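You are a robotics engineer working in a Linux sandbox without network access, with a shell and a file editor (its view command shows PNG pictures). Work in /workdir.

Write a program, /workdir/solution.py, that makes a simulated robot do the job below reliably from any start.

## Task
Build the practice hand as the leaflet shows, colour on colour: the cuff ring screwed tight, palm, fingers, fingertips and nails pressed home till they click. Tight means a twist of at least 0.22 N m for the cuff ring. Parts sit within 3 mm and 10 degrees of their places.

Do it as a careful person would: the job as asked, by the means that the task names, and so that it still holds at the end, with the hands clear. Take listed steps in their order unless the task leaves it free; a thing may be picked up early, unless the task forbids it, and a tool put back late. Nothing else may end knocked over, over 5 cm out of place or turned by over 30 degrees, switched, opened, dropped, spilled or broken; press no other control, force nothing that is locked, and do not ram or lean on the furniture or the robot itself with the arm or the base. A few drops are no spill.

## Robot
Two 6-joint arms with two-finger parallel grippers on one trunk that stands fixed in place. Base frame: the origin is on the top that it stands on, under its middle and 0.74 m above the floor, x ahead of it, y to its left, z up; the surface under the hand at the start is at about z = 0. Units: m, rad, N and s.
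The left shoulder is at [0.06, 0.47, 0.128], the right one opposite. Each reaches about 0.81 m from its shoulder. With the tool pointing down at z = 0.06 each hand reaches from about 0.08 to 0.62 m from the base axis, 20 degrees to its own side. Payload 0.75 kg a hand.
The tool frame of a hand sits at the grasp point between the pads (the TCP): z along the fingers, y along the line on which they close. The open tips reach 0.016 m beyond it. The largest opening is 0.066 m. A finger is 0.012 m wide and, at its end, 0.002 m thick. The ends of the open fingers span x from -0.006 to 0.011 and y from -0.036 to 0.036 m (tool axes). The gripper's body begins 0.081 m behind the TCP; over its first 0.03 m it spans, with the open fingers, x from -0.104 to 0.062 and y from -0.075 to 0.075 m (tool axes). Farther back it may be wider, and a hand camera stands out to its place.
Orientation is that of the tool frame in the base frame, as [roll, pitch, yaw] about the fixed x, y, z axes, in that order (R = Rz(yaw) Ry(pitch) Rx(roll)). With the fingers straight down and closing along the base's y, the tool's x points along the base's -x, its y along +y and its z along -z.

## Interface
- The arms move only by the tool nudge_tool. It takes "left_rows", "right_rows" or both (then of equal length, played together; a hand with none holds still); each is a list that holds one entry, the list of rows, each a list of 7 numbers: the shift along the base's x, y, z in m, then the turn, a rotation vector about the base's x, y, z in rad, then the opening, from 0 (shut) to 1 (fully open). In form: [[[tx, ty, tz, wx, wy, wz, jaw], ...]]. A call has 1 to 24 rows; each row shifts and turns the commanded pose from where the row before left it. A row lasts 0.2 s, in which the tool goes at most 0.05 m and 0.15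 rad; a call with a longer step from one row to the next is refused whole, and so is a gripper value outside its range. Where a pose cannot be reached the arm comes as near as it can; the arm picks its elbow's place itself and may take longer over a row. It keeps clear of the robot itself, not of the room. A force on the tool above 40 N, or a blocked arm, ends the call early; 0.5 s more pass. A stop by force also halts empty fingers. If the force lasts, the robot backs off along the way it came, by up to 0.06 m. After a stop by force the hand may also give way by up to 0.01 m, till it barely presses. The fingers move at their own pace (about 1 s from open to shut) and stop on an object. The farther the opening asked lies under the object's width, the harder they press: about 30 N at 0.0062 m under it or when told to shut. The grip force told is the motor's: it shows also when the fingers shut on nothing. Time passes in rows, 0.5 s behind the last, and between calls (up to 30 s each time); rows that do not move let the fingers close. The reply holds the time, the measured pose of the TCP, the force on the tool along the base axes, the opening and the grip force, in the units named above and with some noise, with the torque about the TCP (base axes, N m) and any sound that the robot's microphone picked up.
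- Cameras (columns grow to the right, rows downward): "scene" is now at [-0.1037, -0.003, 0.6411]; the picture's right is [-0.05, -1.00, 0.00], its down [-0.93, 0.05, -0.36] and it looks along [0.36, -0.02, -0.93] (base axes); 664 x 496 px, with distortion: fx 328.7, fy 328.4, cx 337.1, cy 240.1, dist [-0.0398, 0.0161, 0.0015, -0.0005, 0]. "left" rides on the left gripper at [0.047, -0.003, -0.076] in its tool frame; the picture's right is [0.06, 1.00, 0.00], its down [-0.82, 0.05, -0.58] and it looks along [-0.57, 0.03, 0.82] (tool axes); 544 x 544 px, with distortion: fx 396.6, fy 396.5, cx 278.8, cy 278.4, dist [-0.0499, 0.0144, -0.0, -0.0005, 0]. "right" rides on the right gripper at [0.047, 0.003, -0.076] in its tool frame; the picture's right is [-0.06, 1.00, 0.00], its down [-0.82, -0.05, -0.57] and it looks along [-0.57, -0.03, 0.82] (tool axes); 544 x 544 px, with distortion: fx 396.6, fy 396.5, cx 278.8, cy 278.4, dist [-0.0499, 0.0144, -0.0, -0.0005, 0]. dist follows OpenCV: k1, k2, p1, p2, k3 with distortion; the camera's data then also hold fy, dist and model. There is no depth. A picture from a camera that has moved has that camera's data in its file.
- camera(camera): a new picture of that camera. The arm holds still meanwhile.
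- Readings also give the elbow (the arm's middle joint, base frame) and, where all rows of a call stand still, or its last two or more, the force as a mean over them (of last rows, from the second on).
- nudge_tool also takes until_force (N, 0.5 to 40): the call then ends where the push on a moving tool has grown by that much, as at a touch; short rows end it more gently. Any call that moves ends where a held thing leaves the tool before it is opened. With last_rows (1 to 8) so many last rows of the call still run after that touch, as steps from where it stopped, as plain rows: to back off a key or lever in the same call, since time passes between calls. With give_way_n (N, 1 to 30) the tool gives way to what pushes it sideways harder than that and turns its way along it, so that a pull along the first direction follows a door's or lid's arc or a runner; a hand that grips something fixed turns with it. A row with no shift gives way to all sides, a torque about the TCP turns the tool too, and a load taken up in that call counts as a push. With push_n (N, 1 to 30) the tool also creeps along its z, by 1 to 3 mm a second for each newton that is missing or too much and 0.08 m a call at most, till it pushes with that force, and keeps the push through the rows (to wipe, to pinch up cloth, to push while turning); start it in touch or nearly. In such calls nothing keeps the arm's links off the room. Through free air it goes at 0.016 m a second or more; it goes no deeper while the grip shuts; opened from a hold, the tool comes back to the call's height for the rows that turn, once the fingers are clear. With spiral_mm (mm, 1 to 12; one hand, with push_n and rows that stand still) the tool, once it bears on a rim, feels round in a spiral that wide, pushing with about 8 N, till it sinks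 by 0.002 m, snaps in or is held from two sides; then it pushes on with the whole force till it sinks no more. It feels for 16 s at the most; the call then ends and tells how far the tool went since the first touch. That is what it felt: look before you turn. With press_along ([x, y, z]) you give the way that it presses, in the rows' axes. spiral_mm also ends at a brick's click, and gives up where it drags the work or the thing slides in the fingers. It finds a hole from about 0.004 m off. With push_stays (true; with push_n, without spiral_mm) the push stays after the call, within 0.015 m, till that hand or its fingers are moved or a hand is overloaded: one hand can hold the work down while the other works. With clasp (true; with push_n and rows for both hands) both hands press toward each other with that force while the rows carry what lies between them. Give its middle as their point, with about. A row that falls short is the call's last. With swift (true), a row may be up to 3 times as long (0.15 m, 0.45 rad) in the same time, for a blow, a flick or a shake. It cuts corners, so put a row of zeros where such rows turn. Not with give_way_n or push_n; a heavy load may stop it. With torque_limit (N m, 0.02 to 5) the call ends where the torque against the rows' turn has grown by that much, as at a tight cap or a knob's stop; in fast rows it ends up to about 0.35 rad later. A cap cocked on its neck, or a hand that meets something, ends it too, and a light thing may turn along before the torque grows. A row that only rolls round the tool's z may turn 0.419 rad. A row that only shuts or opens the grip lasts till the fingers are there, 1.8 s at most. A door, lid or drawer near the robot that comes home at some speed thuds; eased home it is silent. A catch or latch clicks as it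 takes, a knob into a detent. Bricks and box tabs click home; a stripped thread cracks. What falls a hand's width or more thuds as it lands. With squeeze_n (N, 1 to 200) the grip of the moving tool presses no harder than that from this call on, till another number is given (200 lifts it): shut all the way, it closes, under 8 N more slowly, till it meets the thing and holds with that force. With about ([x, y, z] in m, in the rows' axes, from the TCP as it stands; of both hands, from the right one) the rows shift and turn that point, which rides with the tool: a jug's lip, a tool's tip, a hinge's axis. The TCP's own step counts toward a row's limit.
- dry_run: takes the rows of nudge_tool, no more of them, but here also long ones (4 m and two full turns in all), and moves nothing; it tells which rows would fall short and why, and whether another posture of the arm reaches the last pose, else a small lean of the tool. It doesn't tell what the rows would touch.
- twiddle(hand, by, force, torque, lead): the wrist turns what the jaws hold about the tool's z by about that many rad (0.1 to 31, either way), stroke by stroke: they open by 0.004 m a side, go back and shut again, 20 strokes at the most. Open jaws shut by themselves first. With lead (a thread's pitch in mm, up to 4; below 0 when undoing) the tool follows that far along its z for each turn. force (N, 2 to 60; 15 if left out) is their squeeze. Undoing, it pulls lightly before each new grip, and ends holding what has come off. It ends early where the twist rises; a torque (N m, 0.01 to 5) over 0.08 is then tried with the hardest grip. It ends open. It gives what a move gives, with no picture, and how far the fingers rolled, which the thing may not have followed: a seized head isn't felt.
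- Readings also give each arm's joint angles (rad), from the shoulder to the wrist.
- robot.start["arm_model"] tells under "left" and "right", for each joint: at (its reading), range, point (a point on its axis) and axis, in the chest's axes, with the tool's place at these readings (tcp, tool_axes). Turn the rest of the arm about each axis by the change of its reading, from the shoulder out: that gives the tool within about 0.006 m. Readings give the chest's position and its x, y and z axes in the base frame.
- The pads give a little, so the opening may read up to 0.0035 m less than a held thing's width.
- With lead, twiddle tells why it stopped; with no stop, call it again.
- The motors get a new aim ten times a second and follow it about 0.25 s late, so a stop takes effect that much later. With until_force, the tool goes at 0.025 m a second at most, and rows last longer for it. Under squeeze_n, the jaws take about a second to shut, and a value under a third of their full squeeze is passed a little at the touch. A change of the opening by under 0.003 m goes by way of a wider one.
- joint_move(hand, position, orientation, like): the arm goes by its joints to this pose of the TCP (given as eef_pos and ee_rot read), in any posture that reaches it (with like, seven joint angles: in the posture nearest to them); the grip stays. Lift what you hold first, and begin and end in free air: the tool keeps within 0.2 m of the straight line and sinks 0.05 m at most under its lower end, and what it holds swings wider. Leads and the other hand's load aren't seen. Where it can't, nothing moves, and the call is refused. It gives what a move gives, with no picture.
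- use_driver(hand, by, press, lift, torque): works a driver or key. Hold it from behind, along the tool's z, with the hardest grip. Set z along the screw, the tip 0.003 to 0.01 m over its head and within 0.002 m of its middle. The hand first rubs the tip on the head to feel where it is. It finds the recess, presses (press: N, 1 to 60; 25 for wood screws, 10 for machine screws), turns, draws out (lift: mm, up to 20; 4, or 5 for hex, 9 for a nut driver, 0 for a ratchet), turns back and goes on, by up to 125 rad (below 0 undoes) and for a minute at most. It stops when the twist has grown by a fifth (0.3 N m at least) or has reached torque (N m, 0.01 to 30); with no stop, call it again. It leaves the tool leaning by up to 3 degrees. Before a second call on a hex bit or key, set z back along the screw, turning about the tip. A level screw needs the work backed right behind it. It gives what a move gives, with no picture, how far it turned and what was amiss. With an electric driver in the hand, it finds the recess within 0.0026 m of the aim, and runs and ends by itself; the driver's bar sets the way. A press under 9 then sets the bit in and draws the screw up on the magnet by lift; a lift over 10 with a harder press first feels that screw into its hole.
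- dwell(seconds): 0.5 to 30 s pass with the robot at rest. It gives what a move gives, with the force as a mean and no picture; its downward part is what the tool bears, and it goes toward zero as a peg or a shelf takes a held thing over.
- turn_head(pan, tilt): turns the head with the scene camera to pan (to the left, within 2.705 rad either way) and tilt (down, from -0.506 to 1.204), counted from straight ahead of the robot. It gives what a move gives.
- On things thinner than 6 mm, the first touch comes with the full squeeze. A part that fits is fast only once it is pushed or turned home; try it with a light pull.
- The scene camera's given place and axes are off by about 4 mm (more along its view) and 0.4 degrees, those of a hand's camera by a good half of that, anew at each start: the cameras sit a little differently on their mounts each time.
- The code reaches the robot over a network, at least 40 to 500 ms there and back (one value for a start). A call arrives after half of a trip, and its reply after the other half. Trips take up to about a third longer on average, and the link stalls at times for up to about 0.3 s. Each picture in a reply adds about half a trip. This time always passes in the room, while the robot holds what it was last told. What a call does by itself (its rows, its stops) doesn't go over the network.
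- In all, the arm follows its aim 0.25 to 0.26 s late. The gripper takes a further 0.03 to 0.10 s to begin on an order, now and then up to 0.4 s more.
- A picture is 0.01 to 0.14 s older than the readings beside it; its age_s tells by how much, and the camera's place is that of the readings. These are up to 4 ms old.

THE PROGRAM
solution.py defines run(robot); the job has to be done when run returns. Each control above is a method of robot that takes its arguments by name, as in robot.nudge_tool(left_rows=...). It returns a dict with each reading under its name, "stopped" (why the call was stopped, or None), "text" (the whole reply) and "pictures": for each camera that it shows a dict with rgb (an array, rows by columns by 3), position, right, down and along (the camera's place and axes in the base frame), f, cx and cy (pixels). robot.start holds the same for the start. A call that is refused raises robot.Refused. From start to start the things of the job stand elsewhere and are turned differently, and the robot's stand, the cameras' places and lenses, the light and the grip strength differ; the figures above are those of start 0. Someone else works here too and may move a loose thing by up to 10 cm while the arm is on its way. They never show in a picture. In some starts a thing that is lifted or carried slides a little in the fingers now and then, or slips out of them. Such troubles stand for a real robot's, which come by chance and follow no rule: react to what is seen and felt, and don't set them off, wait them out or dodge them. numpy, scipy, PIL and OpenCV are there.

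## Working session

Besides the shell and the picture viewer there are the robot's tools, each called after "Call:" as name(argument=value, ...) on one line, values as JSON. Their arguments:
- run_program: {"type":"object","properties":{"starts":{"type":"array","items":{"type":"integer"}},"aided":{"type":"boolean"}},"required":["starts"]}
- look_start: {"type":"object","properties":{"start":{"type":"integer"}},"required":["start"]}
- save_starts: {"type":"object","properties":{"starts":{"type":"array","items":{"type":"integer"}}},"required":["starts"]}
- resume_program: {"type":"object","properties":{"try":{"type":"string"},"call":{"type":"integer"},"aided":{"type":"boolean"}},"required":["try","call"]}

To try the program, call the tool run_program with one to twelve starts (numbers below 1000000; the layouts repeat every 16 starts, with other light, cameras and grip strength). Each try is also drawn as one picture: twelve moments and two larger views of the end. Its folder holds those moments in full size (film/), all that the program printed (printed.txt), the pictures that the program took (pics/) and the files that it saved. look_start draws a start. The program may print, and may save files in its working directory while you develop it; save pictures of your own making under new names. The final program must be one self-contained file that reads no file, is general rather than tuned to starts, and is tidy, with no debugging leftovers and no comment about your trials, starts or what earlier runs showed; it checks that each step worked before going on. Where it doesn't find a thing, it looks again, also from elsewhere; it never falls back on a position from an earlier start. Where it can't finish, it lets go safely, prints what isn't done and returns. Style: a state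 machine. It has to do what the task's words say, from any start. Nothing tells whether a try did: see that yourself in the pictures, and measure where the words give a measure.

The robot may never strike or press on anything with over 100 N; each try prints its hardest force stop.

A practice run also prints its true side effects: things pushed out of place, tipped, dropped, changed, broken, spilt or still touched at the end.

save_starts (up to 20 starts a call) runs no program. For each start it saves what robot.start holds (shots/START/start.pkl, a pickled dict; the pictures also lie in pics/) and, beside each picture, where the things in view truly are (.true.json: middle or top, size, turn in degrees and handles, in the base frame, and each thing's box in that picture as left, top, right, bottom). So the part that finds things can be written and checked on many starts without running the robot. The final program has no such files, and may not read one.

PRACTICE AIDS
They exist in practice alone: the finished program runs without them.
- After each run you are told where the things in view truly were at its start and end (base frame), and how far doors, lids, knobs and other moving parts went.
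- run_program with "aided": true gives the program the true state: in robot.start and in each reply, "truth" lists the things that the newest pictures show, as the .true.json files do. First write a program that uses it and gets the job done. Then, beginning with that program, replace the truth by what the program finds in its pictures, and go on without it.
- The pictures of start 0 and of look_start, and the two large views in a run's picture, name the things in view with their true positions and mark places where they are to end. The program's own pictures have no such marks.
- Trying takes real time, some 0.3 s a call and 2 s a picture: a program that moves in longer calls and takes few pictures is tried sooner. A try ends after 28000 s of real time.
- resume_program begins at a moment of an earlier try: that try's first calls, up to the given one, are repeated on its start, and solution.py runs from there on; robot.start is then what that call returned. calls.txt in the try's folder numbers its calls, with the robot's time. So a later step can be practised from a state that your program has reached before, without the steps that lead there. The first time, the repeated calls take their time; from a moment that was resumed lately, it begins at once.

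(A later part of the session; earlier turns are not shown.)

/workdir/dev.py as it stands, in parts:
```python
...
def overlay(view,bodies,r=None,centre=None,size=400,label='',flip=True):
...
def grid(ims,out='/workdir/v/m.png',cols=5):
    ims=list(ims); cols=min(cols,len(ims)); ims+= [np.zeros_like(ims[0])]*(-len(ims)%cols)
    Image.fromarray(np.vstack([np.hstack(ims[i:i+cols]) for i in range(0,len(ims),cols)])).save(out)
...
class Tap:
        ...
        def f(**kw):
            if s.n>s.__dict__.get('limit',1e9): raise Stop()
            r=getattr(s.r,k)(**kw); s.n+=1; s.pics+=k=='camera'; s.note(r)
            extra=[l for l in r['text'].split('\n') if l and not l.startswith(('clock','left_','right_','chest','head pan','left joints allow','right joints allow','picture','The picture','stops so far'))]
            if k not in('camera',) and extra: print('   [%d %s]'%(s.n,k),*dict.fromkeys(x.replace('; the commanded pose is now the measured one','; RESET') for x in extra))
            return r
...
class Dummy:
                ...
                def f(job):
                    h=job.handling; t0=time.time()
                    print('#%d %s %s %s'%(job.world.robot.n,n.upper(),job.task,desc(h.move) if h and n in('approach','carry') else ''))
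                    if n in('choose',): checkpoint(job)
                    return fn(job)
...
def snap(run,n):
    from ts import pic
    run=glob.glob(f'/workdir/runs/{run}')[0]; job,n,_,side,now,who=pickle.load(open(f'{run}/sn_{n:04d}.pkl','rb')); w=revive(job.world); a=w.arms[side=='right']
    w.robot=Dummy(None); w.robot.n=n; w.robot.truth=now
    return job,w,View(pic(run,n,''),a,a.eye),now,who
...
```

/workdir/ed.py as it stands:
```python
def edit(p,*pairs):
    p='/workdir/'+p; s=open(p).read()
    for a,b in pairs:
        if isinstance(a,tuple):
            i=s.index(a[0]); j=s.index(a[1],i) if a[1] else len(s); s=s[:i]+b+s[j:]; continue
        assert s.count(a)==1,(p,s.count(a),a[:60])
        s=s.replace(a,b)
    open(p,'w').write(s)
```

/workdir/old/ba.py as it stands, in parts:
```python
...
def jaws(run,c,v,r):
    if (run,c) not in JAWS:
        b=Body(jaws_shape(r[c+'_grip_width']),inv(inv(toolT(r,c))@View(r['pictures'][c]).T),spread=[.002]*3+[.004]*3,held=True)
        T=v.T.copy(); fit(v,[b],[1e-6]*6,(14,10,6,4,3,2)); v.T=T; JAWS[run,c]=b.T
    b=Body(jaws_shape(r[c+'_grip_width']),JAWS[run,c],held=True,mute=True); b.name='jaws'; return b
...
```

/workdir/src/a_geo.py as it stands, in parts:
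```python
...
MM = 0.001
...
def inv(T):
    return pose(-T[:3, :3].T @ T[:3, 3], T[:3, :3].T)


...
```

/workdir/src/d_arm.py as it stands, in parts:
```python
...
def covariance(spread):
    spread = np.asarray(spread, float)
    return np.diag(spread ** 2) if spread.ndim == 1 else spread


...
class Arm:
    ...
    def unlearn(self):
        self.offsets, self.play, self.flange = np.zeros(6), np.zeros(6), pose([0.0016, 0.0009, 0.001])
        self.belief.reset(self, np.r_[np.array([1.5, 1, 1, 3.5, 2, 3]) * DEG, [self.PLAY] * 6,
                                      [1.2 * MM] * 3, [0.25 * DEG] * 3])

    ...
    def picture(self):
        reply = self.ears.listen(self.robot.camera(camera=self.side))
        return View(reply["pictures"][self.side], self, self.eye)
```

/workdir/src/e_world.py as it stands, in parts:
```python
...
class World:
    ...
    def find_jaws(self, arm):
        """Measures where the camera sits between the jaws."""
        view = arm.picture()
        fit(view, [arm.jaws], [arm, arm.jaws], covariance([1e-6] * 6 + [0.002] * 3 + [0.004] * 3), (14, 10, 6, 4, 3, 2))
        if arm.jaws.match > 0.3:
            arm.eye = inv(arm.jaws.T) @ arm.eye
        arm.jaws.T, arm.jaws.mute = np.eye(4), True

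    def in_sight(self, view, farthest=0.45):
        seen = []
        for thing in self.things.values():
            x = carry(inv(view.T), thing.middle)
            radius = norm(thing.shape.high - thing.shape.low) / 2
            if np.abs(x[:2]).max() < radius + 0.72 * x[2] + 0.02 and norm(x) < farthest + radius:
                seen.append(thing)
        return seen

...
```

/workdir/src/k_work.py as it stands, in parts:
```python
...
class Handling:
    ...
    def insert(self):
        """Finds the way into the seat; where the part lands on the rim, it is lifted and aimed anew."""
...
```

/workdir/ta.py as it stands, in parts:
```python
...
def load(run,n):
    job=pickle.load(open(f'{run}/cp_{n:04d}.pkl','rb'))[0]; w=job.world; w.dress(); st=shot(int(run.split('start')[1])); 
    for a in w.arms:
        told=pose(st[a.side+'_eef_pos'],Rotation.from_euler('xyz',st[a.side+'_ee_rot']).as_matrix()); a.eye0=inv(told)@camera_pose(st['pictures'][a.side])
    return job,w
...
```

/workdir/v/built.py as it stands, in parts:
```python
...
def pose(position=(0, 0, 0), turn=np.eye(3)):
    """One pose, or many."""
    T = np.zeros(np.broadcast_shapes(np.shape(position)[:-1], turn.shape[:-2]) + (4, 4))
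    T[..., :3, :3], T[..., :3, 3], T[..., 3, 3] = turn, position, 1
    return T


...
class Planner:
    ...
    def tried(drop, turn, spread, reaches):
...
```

```bash
cd /workdir; cat src/c_see.py
```

```text
# ---------------------------------------------------------------- pictures

# For each stuff: hue (degrees in the log-colour plane), its tolerance, least and most
# colourfulness, least and most brightness against the table.
LOOKS = np.array([
    (0, 999, -9, 9, -9, 9),          # any
    (-38, 19, 0.16, 1.15, 0.1, 9),   # skin
    (0, 999, -9, 0.2, 0.33, 9),      # white
    (0, 999, -9, 0.28, -9, 0.6),     # dark
    (0, 999, -9, 0.22, -9, 9),       # metal
    (0, 999, -9, 9, -9, 0.55),       # hole
    (3, 22, 0.36, 9, -9, 9),         # red
    (-78, 18, 0.46, 9, 0.1, 9),      # yellow
    (-150, 38, 0.2, 9, -9, 9),       # green
    (122, 38, 0.24, 9, -9, 9),       # blue
    (54, 28, 0.26, 9, -9, 9),        # purple
    (-76, 18, 0.3, 9, -9, 9),        # gold
    (0, 999, -9, 0.28, -9, 0.4),     # jaw
], np.float32)
GAMMA = 2.0
SHAPE_ERROR = np.array([0.00012] * 3 + [0.3 * DEG] * 3 + [1, 1])


def ramp(x, width):
    return np.clip(0.5 + x / width, 0, 1)


def camera_pose(picture):
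    axes = np.column_stack([picture[k] for k in ("right", "down", "along")])
    return pose(picture["position"], Rotation.from_matrix(axes).as_matrix())


class View:
    """One picture, white-balanced. Its camera has the pose eye on a carrier."""

    def __init__(self, picture, carrier, eye):
        self.carrier, self.eye = carrier, eye
        self.f = np.array([picture["f"], picture.get("fy", picture["f"])])
        self.centre = np.array([picture["cx"], picture["cy"]])
        self.dist = np.array(picture.get("dist", np.zeros(5)), float)
        rgb = np.asarray(picture["rgb"], np.float32)[..., :3]
        self.size = np.array(rgb.shape[1::-1])
        sample = rgb[::4, ::4].reshape(-1, 3) + 1
        pale = sample[(sample.max(1) < 1.22 * sample.min(1)) & (sample.max(1) < 252)]
        bright = pale[pale.sum(1) >= 0.8 * np.percentile(pale.sum(1), 92)] if len(pale) > 200 else sample
        self.white = np.median(bright, axis=0)
        self.rgb = cv2.GaussianBlur(rgb * (200 / self.white).astype(np.float32), (0, 0), 0.6)
        self.masks = {}

    @property
    def T(self):
        return self.carrier.T @ self.eye

    def pixels(self, points):
        """Where points in the camera's frame show."""
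        x, y = (points[:, :2] / np.maximum(points[:, 2:], 0.01)).T
        k1, k2, p1, p2 = self.dist[:4]
        r = np.minimum(x * x + y * y, 2.0)
        k = 1 + k1 * r + k2 * r * r
        return self.centre + self.f * np.c_[x * k + 2 * p1 * x * y + p2 * (r + 2 * x * x),
                                            y * k + 2 * p2 * x * y + p1 * (r + 2 * y * y)]

    def project(self, points):
        return self.pixels(carry(inv(self.T), np.atleast_2d(points)))

    def rays(self, pixels):
        K = np.array([[self.f[0], 0, self.centre[0]], [0, self.f[1], self.centre[1]], [0, 0, 1]])
        xy = cv2.undistortPoints(np.array(pixels, float).reshape(-1, 1, 2), K, self.dist)[:, 0]
        rays = np.c_[xy, np.ones(len(xy))] @ self.T[:3, :3].T
        return rays / norm(rays)[:, None]

    def on_plane(self, pixels, z):
        rays = self.rays(pixels)
        return self.T[:3, 3] + rays * ((z - self.T[2, 3]) / np.minimum(rays[:, 2:], -0.02))

    def mask(self, stuff):
        if stuff not in self.masks:
            if "traits" not in self.masks:
                self.masks["traits"] = traits(self.rgb)
            self.masks[stuff] = likeness(self.masks["traits"], LOOKS[stuff])
        return self.masks[stuff]


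def traits(rgb):
    logs = np.log(np.maximum(rgb, 0) + 8)
    a, b = logs[..., 0] - logs[..., 1], logs[..., 2] - logs[..., 1]
    return np.degrees(np.arctan2(b, a)), np.hypot(a, b), rgb.mean(-1) / 200


def likeness(seen, look):
    hue, strength, light = seen
    off = np.abs((hue - look[0] + 180) % 360 - 180)
    return (ramp(look[1] - off, 10) * ramp(strength - look[2], 0.12) * ramp(look[3] - strength, 0.15)
            * ramp(light - look[4], 0.12) * ramp(look[5] - light, 0.2))


class Body:
    """A shape at a pose: in the base frame, or in the frame of what it is on (a body or a hand)."""

    def __init__(self, shape, T, on=None):
        self.shape, self.T, self.on = shape, T, on
        self.mute = False
        self.match = self.seen = 0.0

    @property
    def place(self):
        return self.T if self.on is None else self.on.place @ self.T

    @property
    def middle(self):
        return carry(self.place, self.shape.middle)

    def chain(self):
        return [self] + ([] if self.on is None else self.on.chain())

    def shift(self, step):
        self.T = nudged(self.T, step)


class Drawing:
    """The bodies as the view should show them, painted far to near."""

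    def __init__(self, view, bodies):
        clouds, rows, count = [], [], 0
        for b, body in enumerate(bodies):
            s, T = body.shape, inv(view.T) @ body.place
            eye = inv(T)[:3, 3]
            cloud = carry(T, s.points)
            facing = ((eye - s.points[s.start]) * s.normal).sum(1) >= 0
            shown = facing & (np.minimum.reduceat(cloud[:, 2], s.start) > 0.012)
            far = np.abs(s.height - eye[2]) - s.ahead - (s.stuff == JAW)
            rows.append(np.c_[far, s.start + count, s.end + count, s.stuff, s.surface_of + 1000 * b,
                              s.trust * (not body.mute), np.full(len(far), b)][shown])
            clouds.append(cloud)
            count += len(cloud)
        self.cloud = np.concatenate(clouds)
        self.uv = np.clip(view.pixels(self.cloud), -1500, 2000).astype(np.float32)
        rows = np.concatenate(rows)
        rows = np.r_[[[9, 0, 0, ANY, -1, 0, -1]], rows[np.argsort(-rows[:, 0], kind="stable")]]
        self.stuff, self.surface, self.body = rows[:, [3, 4, 6]].T.astype(int)
        self.trust = rows[:, 5]
        self.ranks = np.zeros(view.size[::-1], np.uint16)
        self.hulls = []
        fixed = np.round(self.uv * 16).astype(np.int32)
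        for rank, (start, end) in enumerate(rows[1:, 1:3].astype(int).tolist(), 1):
            hull = cv2.convexHull(self.uv[start:end], returnPoints=False)[:, 0] + start
            cv2.fillConvexPoly(self.ranks, fixed[hull], rank, 8, 4)
            if self.trust[rank] > 0 and len(hull) > 2:
                self.hulls.append((rank, hull))

    def rank_at(self, uv):
        u, v = np.round(uv).astype(int).T
        return self.ranks[np.clip(v, 0, self.ranks.shape[0] - 1), np.clip(u, 0, self.ranks.shape[1] - 1)]

    def edges(self, pitch=3.0):
        """Points along the visible edges, with their outward normals and the stuff on both sides."""
        if not self.hulls:
            return None
        a = np.concatenate([h for _, h in self.hulls])
        sizes = np.array([len(h) for _, h in self.hulls])
        following = np.arange(1, len(a) + 1)
        following[np.cumsum(sizes) - 1] -= sizes
        b, rank = a[following], np.repeat([r for r, _ in self.hulls], sizes)
        along = (self.uv[b] - self.uv[a]).astype(float)
        length = norm(along) + 1e-9
        reach = np.cumsum(length)
        at = np.arange(pitch / 2, reach[-1], pitch)
        k = np.searchsorted(reach, at)
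        t = (1 - (reach[k] - at) / length[k])[:, None]
        a, b, rank = a[k], b[k], rank[k]
        uv = self.uv[a] + t * along[k]
        normal = along[k][:, ::-1] * (1, -1) / length[k][:, None]
        inner, outer = self.rank_at(uv - 1.2 * normal), self.rank_at(uv + 1.6 * normal)
        keep = ((self.surface[inner] == self.surface[rank]) & (outer < rank)
                & (self.surface[outer] != self.surface[rank])
                & (self.stuff[self.rank_at(uv + 5 * normal)] != JAW)
                & (uv > 6).all(1) & (uv < np.array(self.ranks.shape[::-1]) - 7).all(1))
        a, b, t, rank, outer = a[keep], b[keep], t[keep], rank[keep], outer[keep]
        return dict(uv=uv[keep], normal=normal[keep], point=self.cloud[a] * (1 - t) + self.cloud[b] * t,
                    inside=self.stuff[rank], outside=self.stuff[outer], trust=self.trust[rank],
                    body=self.body[rank])


def find_edges(view, edges, reach):
    """How far along its normal each edge point truly shows (pixels), and how sure that is."""
    steps = np.arange(-reach - 3, reach + 3.1, 0.5, dtype=np.float32)
    line = edges["uv"][:, None] + steps[None, :, None] * edges["normal"][:, None]
    side = edges["normal"][:, None, ::-1] * (1, -1)
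    colours = sum(cv2.remap(view.rgb, (line + k * side).astype(np.float32), None, cv2.INTER_LINEAR,
                            borderMode=cv2.BORDER_REPLICATE) for k in (-1, 0, 1)) / 3
    n = len(steps)
    light = (np.maximum(colours, 0) / 200) ** GAMMA
    slope = norm(light[:, 7:n - 3] - light[:, 3:n - 7])
    contrast = norm(colours[:, 7:n - 3] - colours[:, 3:n - 7])[:, 1:-1]
    seen = traits(colours)
    inner = likeness(seen, LOOKS[edges["inside"]].T[..., None])
    outer = likeness(seen, LOOKS[edges["outside"]].T[..., None])
    unknown = ((edges["outside"] == ANY) & np.isin(edges["inside"], (SKIN, DARK, GOLD)))[:, None]
    outer = np.where(unknown, 1 - 0.7 * inner, outer)
    mid, before, after = slope[:, 1:-1], slope[:, :-2], slope[:, 2:]
    fits = (0.08 + 0.92 * np.maximum(inner[:, 2:n - 10], inner[:, :n - 12])) \
        * (0.08 + 0.92 * np.maximum(outer[:, 10:n - 2], outer[:, 12:]))
    score = (mid >= before) * (mid > after) * contrast ** 2 / (contrast ** 2 + 18 ** 2) * fits
    best = np.argmax(score * np.exp(-0.7 * (steps[6:-6] / reach) ** 2), axis=1)
    row = np.arange(len(best))
    mid, before, after = mid[row, best], before[row, best], after[row, best]
    offset = steps[6:-6][best] + 0.25 * np.clip((after - before) / (2 * mid - before - after + 1e-6), -1, 1)
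    return offset, score[row, best]


def pixel_gradient(view, edges):
    """Pixels along each edge's normal for a metre that its point moves in the camera's frame."""
    X = edges["point"]
    xy = X[:, :2] / X[:, 2:]
    n = edges["normal"] * view.f / X[:, 2:] * (1 + 2 * view.dist[0] * (xy ** 2).sum(1, keepdims=True))
    return np.c_[n, -(n * xy).sum(1)]


def sway_of(loose, points, moved):
    """How frames at the points shift and turn as the loose things do; moved says which thing carries which."""
    J = np.zeros((len(points), 6, 6 * len(loose)))
    for k, thing in enumerate(loose):
        place, part = thing.place, J[..., 6 * k:6 * k + 6]
        axes = place[:3, :3] @ thing.T[:3, :3].T
        part[:, :3, :3] = part[:, 3:, 3:] = axes
        part[:, :3, 3:] = np.cross(axes.T, points[:, None] - place[:3, 3]).transpose(0, 2, 1)
        part *= moved[k][:, None, None]
    return J


def fit(view, bodies, loose, prior, reaches, starts=None):
    """Moves the loose things till the bodies' edges lie on the picture's. The first of them carries
    the camera; prior is their joint covariance. Gives the whole step and the new covariance.
    Each body may show a little stouter or more askew than drawn: that says nothing of its pose."""
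    starts = starts or [thing.T for thing in loose]
    shown, size = [k for k, body in enumerate(bodies) if not body.mute], 6 * len(loose)
    moves = np.array([[thing in bodies[k].chain() for k in shown] for thing in loose], float)
    moves[0] -= 1
    H = H0 = np.eye(size + 8 * len(shown))
    H0[:size, :size] = np.linalg.inv(prior)
    for body in bodies:
        body.match = body.seen = 0.0
    for reach in reaches:
        edges = Drawing(view, bodies).edges()
        if edges is None or len(edges["uv"]) < 8:
            break
        offset, score = find_edges(view, edges, reach)
        g, owner = pixel_gradient(view, edges) @ view.T[:3, :3].T, np.searchsorted(shown, edges["body"])
        middles, skin = np.array([bodies[k].middle for k in shown]), edges["inside"] == SKIN
        stout = (edges["outside"] != edges["inside"]) * np.hypot(0.25, np.where(skin, 0.15, 0.04) * MM * norm(g))
        J = np.zeros((len(g), len(shown), 8))
        J[np.arange(len(g)), owner] = np.c_[g, np.cross(carry(view.T, edges["point"]) - middles[owner], g),
                                            stout * skin, stout * ~skin]
        J = J.reshape(len(g), -1)
        M = np.c_[np.pad(sway_of(loose, middles, moves), ((0, 0), (0, 2), (0, 0))).reshape(-1, size),
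                  np.diag(np.tile(SHAPE_ERROR, len(shown)))]
        pull = H0[:, :size] @ np.concatenate([gap(T0, thing.T) for T0, thing in zip(starts, loose)])
        left = offset
        for width in np.array([0.8, 0.5, 0.3, 0.3]) * reach:
            w = score * edges["trust"] / (1 + (left / width) ** 2) ** 2
            H = H0 + M.T @ (J.T @ (J * w[:, None])) @ M
            step = np.linalg.solve(H, pull + M.T @ (J.T @ (w * offset)))
            left = offset - J @ (M @ step)
        for k, thing in enumerate(loose):
            thing.T = nudged(thing.T, step[6 * k:6 * k + 6])
        good = np.minimum(score / 0.4, 1) * np.exp(-0.5 * (left / 0.8) ** 2)
        plain = edges["trust"] * np.where(edges["inside"] == edges["outside"], 0.25, 1)
        for k in shown:
            rows = edges["body"] == k
            bodies[k].seen = plain[rows].sum()
            bodies[k].match = (good * plain)[rows].sum() / (bodies[k].seen + 1e-6)
    return np.concatenate([gap(thing.T, T0) for T0, thing in zip(starts, loose)]), np.linalg.inv(H)[:size, :size]


def coverage(view, bodies, body, stuff):
    """The share of the body's drawn stuff that has this colour in the picture."""
    drawing = Drawing(view, bodies)
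    drawn = ((drawing.body == bodies.index(body)) & (drawing.stuff == stuff))[drawing.ranks]
    return view.mask(stuff)[drawn].sum() / (drawn.sum() + 20)


def slide(view, bodies, moving, reach):
    """The shift in the picture, up to reach pixels, that best lays the moving bodies' colours on it."""
    drawing = Drawing(view, bodies)
    stuff = drawing.stuff[drawing.ranks]
    shown = np.array([not b.mute and b in moving for b in bodies] + [False])[drawing.body][drawing.ranks]
    if shown.sum() < 20:
        return np.zeros(2), 0.0
    x, y, w, h = cv2.boundingRect(cv2.dilate(shown.astype(np.uint8), np.ones((13, 13), np.uint8)))
    stuff, shown = stuff[y:y + h, x:x + w], shown[y:y + h, x:x + w]
    total, full = 0.0, 1e-6
    for kind in np.unique(stuff[shown]):
        if kind in (ANY, METAL, HOLE) or kind == WHITE and SKIN in stuff[shown]:
            continue
        inside = ((stuff == kind) & shown).astype(np.uint8)
        around = cv2.dilate(inside, np.ones((11, 11), np.uint8)) * (stuff != kind) * (stuff != JAW)
        core = cv2.erode(inside, np.ones((15, 15), np.uint8))
        weight = 3.0 if RED <= kind <= PURPLE else 1.0 if kind != DARK else 0.5
        pattern = weight * (inside - 0.8 * core - 0.6 * around).astype(np.float32)
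        seen = cv2.copyMakeBorder(view.mask(kind), reach, reach, reach, reach, cv2.BORDER_REPLICATE)
        total = total + cv2.matchTemplate(seen[y:y + h + 2 * reach, x:x + w + 2 * reach], pattern, cv2.TM_CCORR)
        full += pattern[pattern > 0].sum()
    if np.isscalar(total):
        return np.zeros(2), 0.0
    steps = np.arange(-reach, reach + 1) / reach
    score = total / full - 0.12 * (steps[:, None] ** 2 + steps ** 2)
    v, u = np.unravel_index(np.argmax(score), score.shape)
    return np.array([u - reach, v - reach], float), total[v, u] / full
```

```bash
cd /workdir; cat > /tmp/t.py <<'E'
import sys; sys.path.insert(0,'/workdir')
from dev import *
from ts import pic
ims=[]
for s in (16,17,19,21,23,25,27,29):
    run=f'040_start{s}'
    ns=sorted(int(f[-8:-4]) for f in glob.glob(f'/workdir/runs/{run}/sn_*.pkl'))
    for n in ns[:2]:
        job,w,v,now,who=snap(run,n); a=v.carrier; e0=a.eye.copy()
        fit(v,[a.jaws],[a,a.jaws],covariance([1e-6]*6+[0.002]*3+[0.004]*3),(14,10,6,4,3,2))
        print(s,a.side,'match %.2f seen %d'%(a.jaws.match,a.jaws.seen),'jaws shift',gap(a.jaws.T,np.eye(4))*U,'eye',(inv(a.jaws.T)@e0)[:3,3]*1e3,'given',e0[:3,3]*1e3)
        if s in(19,21): ims.append(overlay(v,[a.jaws],size=700))
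    job,n,tr=pickle.load(open(sorted(glob.glob(f'/workdir/runs/{run}/cp_*.pkl'))[-1],'rb'))
    for a in job.world.arms: print('     ',a.side,'offsets',a.offsets/DEG,'flange',gap(a.flange,np.eye(4))*U)
grid(ims,cols=2)
E
python3 /tmp/t.py; grep -n "def jaws_shape" -A22 src/b_shape.py
```

```text
16 left match 0.96 seen 338 jaws shift [ 1.43  0.21 -0.75  0.13  0.09  0.06] eye [ 45.33  -2.39 -75.1 ] given [ 46.65  -1.95 -75.93]
16 right match 0.96 seen 335 jaws shift [ 0.91 -2.42 -1.89  0.02  0.05 -0.18] eye [ 46.04   5.08 -73.63] given [ 46.9    2.54 -75.56]
      left offsets [ 1.99 -0.49  0.3  -5.29 -0.44 -0.86] flange [ 0.94  0.32  1.9  -0.03 -0.01  0.  ]
      right offsets [-0.1  -0.41  0.45  0.23 -1.38  2.26] flange [ 1.42 -0.21  1.68 -0.24  0.01  0.02]
17 left match 0.90 seen 361 jaws shift [-2.66  1.31  4.52  0.13  0.11  0.02] eye [ 49.79  -4.28 -80.18] given [ 46.98  -2.78 -75.76]
17 right match 0.92 seen 330 jaws shift [ 1.07  1.16 -1.9  -0.07 -0.02  0.01] eye [ 45.6    1.88 -74.07] given [ 46.7    2.96 -75.95]
      left offsets [ 1.14 -0.41 -0.31 -2.84  1.68  3.05] flange [ 1.17 -0.17  2.27 -0.   -0.02  0.02]
      right offsets [ 0.54 -0.26  0.55 -1.28 -0.18 -4.61] flange [ 1.11  0.15  1.28  0.01  0.15 -0.03]
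19 left match 0.97 seen 338 jaws shift [ 2.17  1.22 -0.62  0.11  0.1   0.14] eye [ 45.43  -3.58 -75.36] given [ 47.48  -2.11 -76.07]
19 right match 0.64 seen 331 jaws shift [ 1.75 -0.2  -5.03  0.07  0.01  0.05] eye [ 44.64   3.35 -70.79] given [ 46.37   3.28 -75.82]
      left offsets [ 0.21 -0.38  0.26 -0.18  1.83  1.22] flange [0.96 0.22 1.72 0.03 0.14 0.01]
      right offsets [-0.6  -0.69 -0.03  2.01  1.42  0.58] flange [ 4.78 -2.42 -4.73 -0.12  0.04  0.01]
21 left match 0.98 seen 333 jaws shift [ 1.44  0.3  -3.31  0.06  0.06  0.14] eye [ 45.19  -4.06 -72.62] given [ 46.57  -3.57 -75.99]
21 right match 0.97 seen 341 jaws shift [-0.33 -0.75  3.23  0.08  0.15 -0.12] eye [ 47.82   3.18 -79.21] given [ 47.29   2.44 -76.11]
      left offsets [ 0.13  0.12 -0.3   0.99  1.77  3.53] flange [ 1.16 -0.02  1.74  0.03  0.05  0.02]
      right offsets [-0.09 -0.27  0.38  1.73 -1.41  4.32] flange [ 1.19  0.29  1.63 -0.19 -0.07  0.03]
23 left match 0.98 seen 335 jaws shift [-0.56 -1.18 -0.51  0.1   0.16  0.1 ] eye [ 48.11  -0.99 -75.28] given [ 47.34  -1.96 -75.93]
23 right match 0.84 seen 333 jaws shift [-2.57  0.69  0.99 -0.01  0.09 -0.06] eye [ 49.17   2.29 -76.83] given [ 46.48   2.93 -75.92]
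      left offsets [ 1.25 -0.47  0.41 -1.49  1.38 -0.42] flange [ 1.33  0.15  1.2   0.03 -0.19 -0.  ]
      right offsets [ 0.38 -0.01  0.06  1.08 -1.7   2.33] flange [ 1.1   0.06  1.12 -0.06 -0.07  0.02]
25 left match 0.88 seen 345 jaws shift [-2.44  1.32  2.34  0.    0.07  0.11] eye [ 49.38  -4.68 -77.99] given [ 46.86  -3.26 -75.71]
25 right match 0.96 seen 343 jaws shift [ 1.45 -0.88  1.2  -0.07  0.03 -0.05] eye [ 45.97   3.39 -76.98] given [ 47.38   2.38 -75.81]
      left offsets [ 0.02  0.42 -0.77 -0.32  0.11  4.85] flange [1.15 0.11 1.73 0.09 0.   0.03]
      right offsets [ 1.01  0.4  -0.58 -3.92  0.22  2.42] flange [ 0.97  0.01  1.98 -0.06  0.15  0.02]
27 left match 0.67 seen 335 jaws shift [ 3.67 -0.42 -2.85  0.06  0.03 -0.02] eye [ 43.91  -1.96 -73.03] given [ 47.54  -2.32 -75.9 ]
27 right match 0.43 seen 322 jaws shift [ 4.22  0.82 -5.74  0.04  0.08  0.05] eye [ 42.58   2.23 -70.2 ] given [ 46.7    3.13 -75.99]
      left offsets [-0.3   0.12 -0.28 -0.33 -1.38  0.16] flange [ 0.42  0.02 -0.7  -0.03  0.02 -0.  ]
      right offsets [-0.7   0.14 -0.28  0.56  1.17 -0.49] flange [-0.87 -0.52 -0.82 -0.05 -0.03 -0.01]
29 left match 0.69 seen 332 jaws shift [-0.33  1.07 -0.33 -0.02  0.19  0.06] eye [ 47.16  -3.36 -74.14] given [ 46.58  -2.26 -74.62]
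29 right match 0.98 seen 339 jaws shift [ 1.76  0.72  0.29 -0.07 -0.11 -0.04] eye [ 44.82   2.67 -76.2 ] given [ 46.72   3.27 -75.83]
      left offsets [-0.38  0.33 -0.21  2.76  1.07 -0.62] flange [ 4.73  2.64 -6.81  0.07 -0.28  0.  ]
      right offsets [ 0.46 -0.04 -0.71  0.59 -1.43  0.16] flange [ 0.78  0.12  1.7  -0.09  0.46  0.01]
239:def jaws_shape(width):
240-    """Both gripper fingers in the tool's frame."""
241-    s = Shape()
242-    for side in (-1, 1):
243-        rings = [np.array([[x, side * (width / MM / 2 + y), z] for x in (x0, x1) for y in (inner, outer)])
244-                 for z, x0, x1, inner, outer in DIM["jaw"]]
245-        s.loft(rings, JAW)
246-    return s.done()
```

View /workdir/v/m.png

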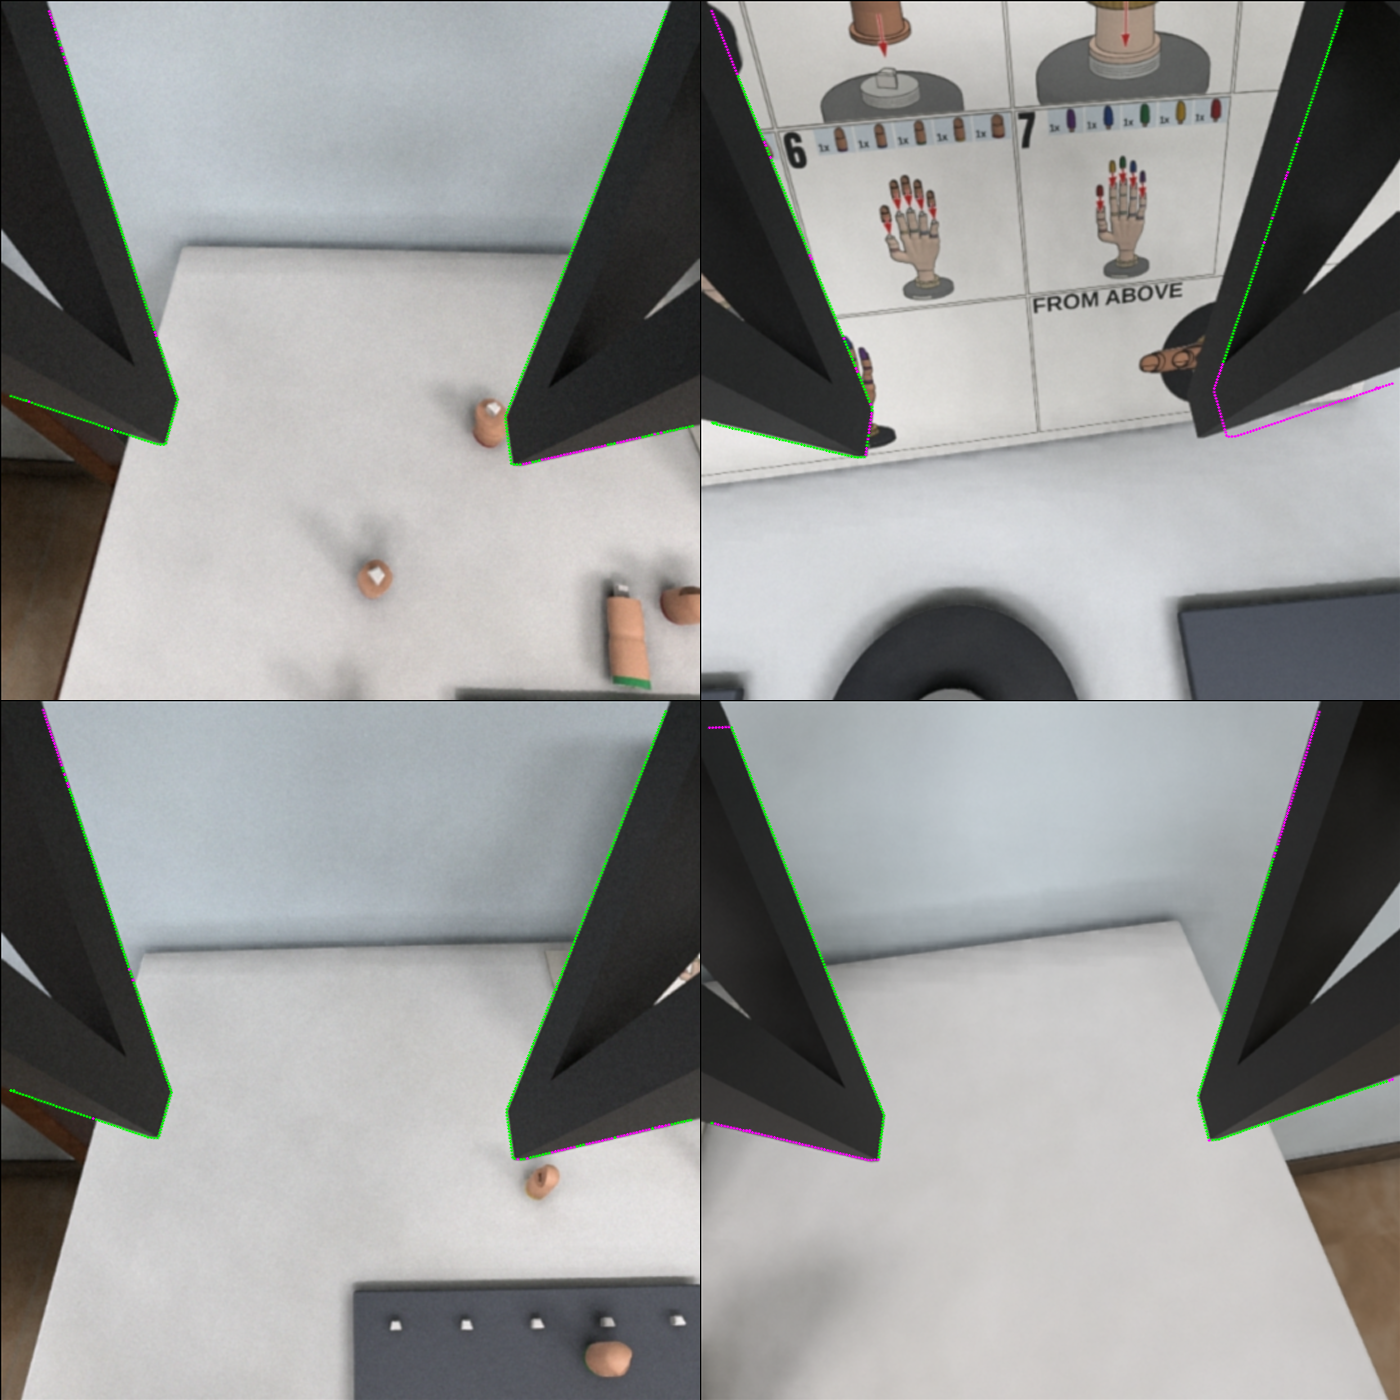

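```bash
cd /workdir; cat > /tmp/t.py <<'E'
import sys; sys.path.insert(0,'/workdir')
from dev import *
from ts import pic
import itertools
P=covariance([1e-6]*6+[0.003]*3+[0.004]*3)
def multi(v,a):
    res=[]
    for s in [(0,0,0),*itertools.product((-1,1),repeat=3)]:
        a.jaws.T=pose(np.array(s)*(0.0025,0.002,0.003))
        fit(v,[a.jaws],[a,a.jaws],P,(14,10,6,4,3,2),[a.T,np.eye(4)])
        res.append((a.jaws.match,a.jaws.T))
    return res
cases=[]
for run in sorted(glob.glob('/workdir/runs/0[34]*')):
    run=run.split('/')[-1]
    ns=sorted(int(f[-8:-4]) for f in glob.glob(f'/workdir/runs/{run}/sn_*.pkl'))
    for n in ns[:2]:
        if n<4:
            job,w,v,now,who=snap(run,n); cases.append((run,v,v.carrier))
seen=set()
for run,v,a in cases:
    if (run[4:],a.side) in seen: continue
    seen.add((run[4:],a.side)); t0=time.time(); res=multi(v,a); m,T=max(res,key=lambda r:r[0])
    print(run,a.side[0],'first %.2f best %.2f good %d'%(res[0][0],m,sum(r[0]>m-.04 for r in res)),gap(T,np.eye(4))[:3]*1e3,'spread',np.ptp([r[1][:3,3] for r in res if r[0]>m-.04],axis=0)*1e3,'%.1fs'%(time.time()-t0))
E
python3 /tmp/t.py
```

```text
033_start1 l first 0.89 best 0.89 good 4 [-1.84  1.88  5.24] spread [0.01 0.   0.04] 0.2s
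033_start1 r first 0.96 best 0.96 good 5 [-1.2  -0.07  3.13] spread [0.01 0.   0.06] 0.2s
033_start10 l first 0.98 best 0.98 good 4 [-0.51  2.67 -3.49] spread [0.   0.   0.01] 0.2s
033_start10 r first 0.99 best 0.99 good 7 [-0.04 -1.67 -0.74] spread [0.01 0.   0.03] 0.2s
033_start13 l first 0.67 best 0.81 good 2 [-3.55 -0.76  7.44] spread [0. 0. 0.] 0.2s
033_start13 r first 0.99 best 0.99 good 4 [ 3.27  0.97 -3.3 ] spread [0.   0.   0.01] 0.2s
033_start5 l first 0.96 best 0.96 good 6 [ 1.38  2.21 -1.88] spread [0.   0.   0.02] 0.2s
033_start5 r first 0.71 best 0.98 good 3 [ 4.47 -0.73  1.07] spread [0.01 0.   0.06] 0.1s
033_start7 l first 0.41 best 0.98 good 3 [ 4.81  0.58 -4.48] spread [0. 0. 0.] 0.2s
033_start7 r first 0.98 best 0.98 good 7 [-0.51  1.64  0.48] spread [0.01 0.   0.05] 0.2s
033_start8 l first 0.94 best 0.94 good 5 [1.26 2.33 1.37] spread [0.   0.   0.01] 0.2s
033_start8 r first 0.97 best 0.98 good 6 [-0.31 -0.01  1.6 ] spread [0.01 0.   0.05] 0.2s
035_start0 l first 0.93 best 0.93 good 5 [-1.35 -1.46  2.22] spread [0.01 0.   0.05] 0.2s
035_start0 r first 0.98 best 0.98 good 5 [1.84 0.97 0.29] spread [0.   0.   0.02] 0.2s
035_start3 l first 0.91 best 0.91 good 4 [-2.53  1.03  3.34] spread [0.01 0.   0.07] 0.2s
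035_start3 r first 0.98 best 0.98 good 5 [ 2.13 -1.23 -1.2 ] spread [0.01 0.   0.05] 0.2s
035_start9 l first 0.90 best 0.90 good 4 [ 1.26 -2.52 -0.47] spread [0.   0.   0.02] 0.2s
035_start9 r first 0.97 best 0.97 good 4 [ 1.65 -2.44 -1.59] spread [0.   0.   0.01] 0.2s
037_start11 l first 0.96 best 0.96 good 6 [-2.16 -0.62  1.32] spread [0.01 0.01 0.03] 0.2s
037_start11 r first 0.91 best 0.91 good 4 [-0.03 -2.45  2.71] spread [0.01 0.   0.08] 0.2s
040_start16 l first 0.96 best 0.96 good 7 [ 1.44  0.21 -0.76] spread [0.   0.   0.02] 0.2s
040_start16 r first 0.96 best 0.97 good 5 [ 0.91 -2.43 -1.91] spread [0.   0.   0.03] 0.2s
040_start17 l first 0.90 best 0.90 good 3 [-2.66  1.31  4.46] spread [0.02 0.   0.12] 0.2s
040_start17 r first 0.92 best 0.92 good 5 [ 1.08  1.16 -1.93] spread [0.   0.   0.01] 0.2s
040_start19 l first 0.97 best 0.97 good 5 [ 2.18  1.22 -0.66] spread [0.   0.   0.01] 0.2s
040_start19 r first 0.64 best 0.88 good 3 [-2.    2.29  3.47] spread [0.   0.   0.01] 0.2s
040_start21 l first 0.97 best 0.98 good 7 [ 1.45  0.29 -3.35] spread [0.   0.   0.02] 0.2s
040_start21 r first 0.95 best 0.97 good 4 [-0.33 -0.75  3.27] spread [0.   0.   0.01] 0.2s
040_start23 l first 0.98 best 0.98 good 8 [-0.55 -1.19 -0.55] spread [0.   0.   0.01] 0.2s
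040_start23 r first 0.84 best 0.84 good 5 [-2.58  0.69  1.  ] spread [0.   0.   0.01] 0.2s
040_start25 l first 0.88 best 0.88 good 4 [-2.46  1.33  2.44] spread [0.01 0.   0.09] 0.2s
040_start25 r first 0.96 best 0.96 good 5 [ 1.45 -0.88  1.2 ] spread [0.   0.   0.01] 0.2s
040_start27 l first 0.67 best 0.97 good 4 [ 4.3  -0.27 -0.25] spread [0.   0.   0.02] 0.2s
040_start27 r first 0.42 best 0.97 good 2 [ 6.28  1.52 -3.86] spread [0.   0.   0.02] 0.2s
040_start29 l first 0.69 best 0.89 good 2 [-4.14 -1.36  8.38] spread [0.   0.   0.01] 0.2s
040_start29 r first 0.98 best 0.98 good 6 [1.76 0.72 0.31] spread [0.   0.   0.03] 0.2s
```

```bash
cd /workdir; cat head.txt; cat > /tmp/e.py <<'E'
import sys; sys.path.insert(0,'/workdir')
from ed import edit
edit('src/e_world.py',
(('''        """Measures where the camera sits between the jaws."""''','''    def in_sight('''),
'''        """Measures where the camera sits between the jaws. Their inner edges mislead, so many guesses are tried."""
        view, jaws, fits = arm.picture(), arm.jaws, []
        prior = covariance([1e-6] * 6 + [0.004] * 6)
        for guess in product((-3, 0, 3), (-3, 0, 3), (-8, -4, 0, 4, 8)):
            jaws.T = pose(arm.eye[:3, :3] @ guess * MM)
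            fit(view, [jaws], [arm, jaws], prior, (12, 9, 6, 4, 3, 2), [arm.T, np.eye(4)])
            fits.append((jaws.match, jaws.T))
        match, T = max(fits, key=lambda found: found[0])
        if match > 0.3:
            arm.eye = inv(T) @ arm.eye
        jaws.T, jaws.mute = np.eye(4), True

'''))
edit('src/d_arm.py',("pose([0.0016, 0.0009, 0.001])","pose([0.0011, 0.0001, 0.0016])"),("[1.2 * MM] * 3","[0.7 * MM] * 3"))
E
python3 /tmp/e.py; head -12 src/a_geo.py; python3 lg.py 040_start25 100 560 -b | cut -c1-150 | head -120
```

```text
"""Builds the practice hand: wrist, cuff ring, palm, fingers, fingertips and nails, colour on colour.

The parts are found by fitting models of their shapes to the pictures. One filter holds their poses
together with the arms' own errors, so every look also calibrates the arm that takes it. The job
itself is the state machine Job at the end of this file.
"""
import re
from collections import Counter, namedtuple
from enum import Enum
from functools import lru_cache

import cv2
import numpy as np
from scipy.linalg import block_diag
from scipy.sparse.csgraph import dijkstra
from scipy.spatial import ConvexHull
from scipy.spatial.transform import Rotation

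#109 APPROACH the wrist l 0.3 L12 b0
    let_go TRUE wrist [0,0,0,0] tilt 0
#139 APPROACH the ring r 5.6 L0 b20
    let_go TRUE ring [0,0,4,91] tilt 0
#174 SCREW the ring
#194 SCREW the ring
#214 SCREW the ring
   [230 nudge_tool] stopped in row 5 (right hand): the torque grew by the amount asked; RESET
#251 SCREW the ring
   [267 nudge_tool] stopped in row 2 (right hand): the torque grew by the amount asked; RESET
the ring: the ring is not where it was
#288 RECOVER the ring
    run missing [] bad [('base',[0.5,-1.8,-6.6],99,0),('wrist',[0.4,-1.8,-0.2],99,0)]
#299 APPROACH the palm r 0 L0 b0
the palm: the palm does not go in
#382 RECOVER the palm
    let_go TRUE palm [106,-159,-62,54] tilt 0
#395 APPROACH the palm r 0 L0 b180
the palm: the palm does not go in
#482 RECOVER the palm
    let_go TRUE palm [104,-161,-62,-116] tilt 0
#497 APPROACH the palm r 1.2 L24 b0
```

```bash
cd /workdir; sed -i 's/^from functools import lru_cache/from functools import lru_cache\nfrom itertools import product/' head.txt; grep -n "import" src/*.py | head; python3 lg.py 040_start25 170 325 -v | cut -c1-150 | head -130
```

```text
src/a_geo.py:1:import re
src/a_geo.py:2:from collections import Counter, namedtuple
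src/a_geo.py:3:from enum import Enum
src/a_geo.py:4:from functools import lru_cache
src/a_geo.py:6:import cv2
src/a_geo.py:7:import numpy as np
src/a_geo.py:8:from scipy.linalg import block_diag
src/a_geo.py:9:from scipy.sparse.csgraph import dijkstra
src/a_geo.py:10:from scipy.spatial import ConvexHull
src/a_geo.py:11:from scipy.spatial.transform import Rotation
  look 174 r ok |ring m0.65 n236 d[0.3,0,-0.3,-0.5,-0.4,-0.2]
    let_go TRUE ring [0,0,4,91] tilt 0
#174 CHOOSE the ring
#174 SCREW the ring
  look 177 r ok |base m0.91 n226 d[-0.3,-0.5,-0.7,-0.1,0,-0.2]
  look 179 r ok |base m0.89 n237 d[-0.2,0.5,0.4,0.2,0.1,0.1]
    settle 182 [-0.3,-0.1,0.7]
    grip 183 w56.2 f30
    roll 185 True by 46 q6 -55 Tz 0.07 F [-1,-5,4] z 38.4
    roll 186 True by 46 q6 -9 Tz 0.10 F [1,-4,8] z 38.2
    roll 187 True by 46 q6 37 Tz 0.10 F [0,4,9] z 37.9
    roll 188 True by 46 q6 83 Tz 0.12 F [0,-4,8] z 37.6
    roll 189 True by 46 q6 129 Tz 0.15 F [0,-4,6] z 37.4
    roll 190 True by 35 q6 164 Tz 0.12 F [-1,-7,6] z 37.2
    screw 264 False [('ring',[0.114,0.053,0.029],-119,0,[0.022,0.037]),('base',[0.114,0.053,0.019],53,0,[0,0.038])]
#194 CHOOSE the ring
#194 SCREW the ring
  look 197 r ok |base m0.92 n223 d[0.1,-0.4,-0.3,0,-0.1,0]
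  look 199 r ok |base m0.90 n233 d[0.1,0,-0.2,0,0,0.1]
    settle 202 [0.6,-0.3,-0.2]
    grip 203 w56.2 f29
    roll 205 True by 46 q6 -61 Tz 0.13 F [2,5,7] z 37.4
    roll 206 True by 46 q6 -15 Tz 0.14 F [2,2,7] z 37.1
    roll 207 True by 46 q6 31 Tz 0.13 F [2,2,7] z 36.5
    roll 208 True by 46 q6 77 Tz 0.11 F [0,-1,4] z 36.2
    roll 209 True by 46 q6 123 Tz 0.10 F [1,0,4] z 36.1
    roll 210 True by 41 q6 164 Tz 0.14 F [2,-2,5] z 35.9
    screw 269 False [('ring',[0.114,0.053,0.028],-28,0,[0.02,0.035]),('base',[0.114,0.053,0.019],53,0,[0,0.038])]
#214 CHOOSE the ring
#214 SCREW the ring
  look 217 r ok |base m0.91 n227 d[0,0.2,0.2,0.1,0,-0.2]
  look 219 r ok |base m0.90 n236 d[0.1,-0.2,-0.4,-0.1,0,0.1]
    settle 223 [0.5,0.3,-1.3]
    grip 224 w56.2 f30
    roll 226 True by 46 q6 -60 Tz 0.09 F [1,9,0] z 37.2
    roll 227 True by 46 q6 -14 Tz 0.14 F [0,8,0] z 37
    roll 228 True by 46 q6 31 Tz 0.11 F [1,5,-1] z 36.7
    roll 229 True by 46 q6 77 Tz 0.10 F [1,12,1] z 36.4
   [230 nudge_tool] stopped in row 5 (right hand): the torque grew by the amount asked; RESET
    roll 230 False by 46 q6 92 Tz -0.45 F [-1,-1,0] z 36.3
    roll 233 True by 2 q6 93 Tz 0.09 F [2,12,0] z 36.6
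    roll 234 True by 2 q6 95 Tz 0.46 F [2,8,0] z 36.3
    roll 235 True by 2 q6 97 Tz 0.25 F [0,0,-2] z 36.5
    roll 236 True by 2 q6 100 Tz 0.16 F [0,-4,-2] z 36.5
    roll 237 True by 2 q6 103 Tz 0.29 F [0,-2,-4] z 36.4
    roll 238 True by 2 q6 105 Tz 0.36 F [1,1,0] z 36.5
    roll 239 True by 2 q6 108 Tz 0.46 F [2,2,0] z 36.5
    roll 240 True by 2 q6 110 Tz 0.34 F [1,-3,0] z 36.6
    roll 241 True by 2 q6 113 Tz 0.21 F [0,-8,-4] z 36.6
    roll 242 True by 2 q6 116 Tz 0.28 F [-1,-7,-3] z 36.6
    roll 243 True by 2 q6 118 Tz 0.30 F [-1,-7,-1] z 36.7
    roll 244 True by 2 q6 120 Tz 0.44 F [2,-1,0] z 36.6
    roll 245 True by 2 q6 123 Tz 0.33 F [-1,-8,-2] z 36.9
    roll 246 True by 2 q6 126 Tz 0.32 F [0,-7,-1] z 37
    roll 247 True by 38 q6 164 Tz 0.29 F [-2,-13,-2] z 36.7
    screw 270 False [('ring',[0.116,0.039,0.026],67,0,[0.019,0.034]),('base',[0.116,0.039,0.019],-13,0,[0,0.038])]
#251 CHOOSE the ring
#251 SCREW the ring
  look 256 r ok |base m0.91 n223 d[2.1,-13.2,0.2,0,0,0.3]
  look 258 r ok |base m0.89 n231 d[0.1,0.3,-0.6,0,0.1,0.2]
    settle 264 [0.4,0.4,1.1]
    grip 265 w56.4 f30
   [267 nudge_tool] stopped in row 2 (right hand): the torque grew by the amount asked; RESET
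    roll 267 False by 46 q6 -104 Tz -0.56 F [0,1,0] z 37.8
    roll 270 True by 2 q6 -104 Tz 0.47 F [0,1,-4] z 37.8
    roll 271 True by 2 q6 -101 Tz 0.51 F [1,3,-2] z 37.9
    roll 272 True by 2 q6 -99 Tz 0.46 F [2,0,-5] z 37.9
    roll 273 True by 2 q6 -97 Tz 0.46 F [0,-5,-5] z 37.9
    roll 274 True by 2 q6 -94 Tz 0.40 F [1,-4,-6] z 38.1
    roll 275 True by 2 q6 -91 Tz 0.31 F [-2,-5,-5] z 38
    roll 276 True by 2 q6 -89 Tz 0.32 F [1,-4,-8] z 38.1
    roll 277 True by 2 q6 -87 Tz 0.56 F [2,2,-2] z 38.1
    roll 278 True by 2 q6 -84 Tz 0.41 F [-2,-5,-4] z 38.2
    roll 279 True by 2 q6 -81 Tz 0.43 F [0,0,-4] z 38.2
    roll 280 True by 2 q6 -78 Tz 0.40 F [0,-4,-6] z 38.1
    roll 281 True by 2 q6 -76 Tz 0.46 F [0,-2,-4] z 38.2
    roll 282 True by 2 q6 -73 Tz 0.33 F [0,-5,-8] z 38.3
    roll 283 True by 2 q6 -71 Tz 0.58 F [2,2,-2] z 38.3
    screw 34 True [('ring',[0.115,0.039,0.026],33,0,[0.019,0.034]),('base',[0.115,0.039,0.019],-44,0,[0,0.038])]
  look 288 r FAIL |ring m0.77 n179 d[0,0,0,0,0,0] |wrist m0.25 n224 d[0,0,0,0,0,0]
  look 288 r FAIL |ring m0.79 n172 d[0,0,0,0,0,0] |wrist m0.26 n218 d[0,0,0,0,0,0]
the ring: the ring is not where it was
#288 RECOVER the ring
#291 SURVEY the ring
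  look 299 l ok |ring m0.69 n216 d[-2.1,-0.5,0.9,-0.2,-1,1.6]
    run missing [] bad [('base',[0.5,-1.8,-6.6],99,0),('wrist',[0.4,-1.8,-0.2],99,0)]
#299 CHOOSE the ring
#299 APPROACH the palm r 0 L0 b0
  look 304 r ok |palm m0.81 n409 d[1.1,-1.6,0.3,0,-0.1,0]
  look 304 r ok |palm m0.81 n410 d[0,0,0,0,0,0]
#304 GRASP the palm
  look 306 r ok |palm m0.82 n513 d[0.6,0.4,0.4,0,-0.1,-0.1]
    settle 309 [0.4,0.3,-0.2]
    grip 310 w23 f30
  look 313 r ok |palm m0.81 n582 d[-0.2,0.5,-0.8,0,0,-0.3]
    lift True in hand [-0.1,0.1,-0.6,0.3,-0.1,-0.2] w23
#313 CARRY the palm r 0 L0 b0
  look 315 r ok |palm m0.81 n580 d[-0.1,0,-0.1,0,0.1,0]
  look 315 r FAIL |palm m0.81 n579 d[0,0,0,0,0,0] |wrist m0.00 n0 d[0,0,0,0,0,0]
  look 315 r ok |palm m0.82 n575 d[0,0,0,0,0,0] |base m0.96 n132 d[-1.3,-0.9,-0.5,-0.1,0,0.2]
#315 PUT the palm
  look 317 r ok |palm m0.81 n583 d[0,0,0,0,0,0]
  look 317 r FAIL |palm m0.82 n585 d[0,0,0,0,0,0] |wrist m0.00 n0 d[0,0,0,0,0,0]
  look 317 r ok |palm m0.81 n584 d[0,0,0,0,0,0] |base m0.96 n135 d[0.5,0.2,0.1,0,0,0]
    settle 318 [-0.5,-0.3,-0.5]
    lower 320 off [0.9,0.5,12.8,0.4,-0.7,0] F [-1,-4,8] w23
    draw_out 323 off [1.4,0.5,19.6,0.2,-0.4,0] F [-2,-11,-4] w23
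  look 325 r ok |palm m0.80 n582 d[-0.1,-0.1,0,-0.1,0.1,0]
  look 325 r FAIL |palm m0.80 n582 d[0,0,0,0,0,0] |wrist m0.00 n0 d[0,0,0,0,0,0]
  look 325 r ok |palm m0.80 n582 d[0,0,0,0,0,0] |base m0.97 n135 d[0,-0.2,-0.3,-0.1,0,0]
```

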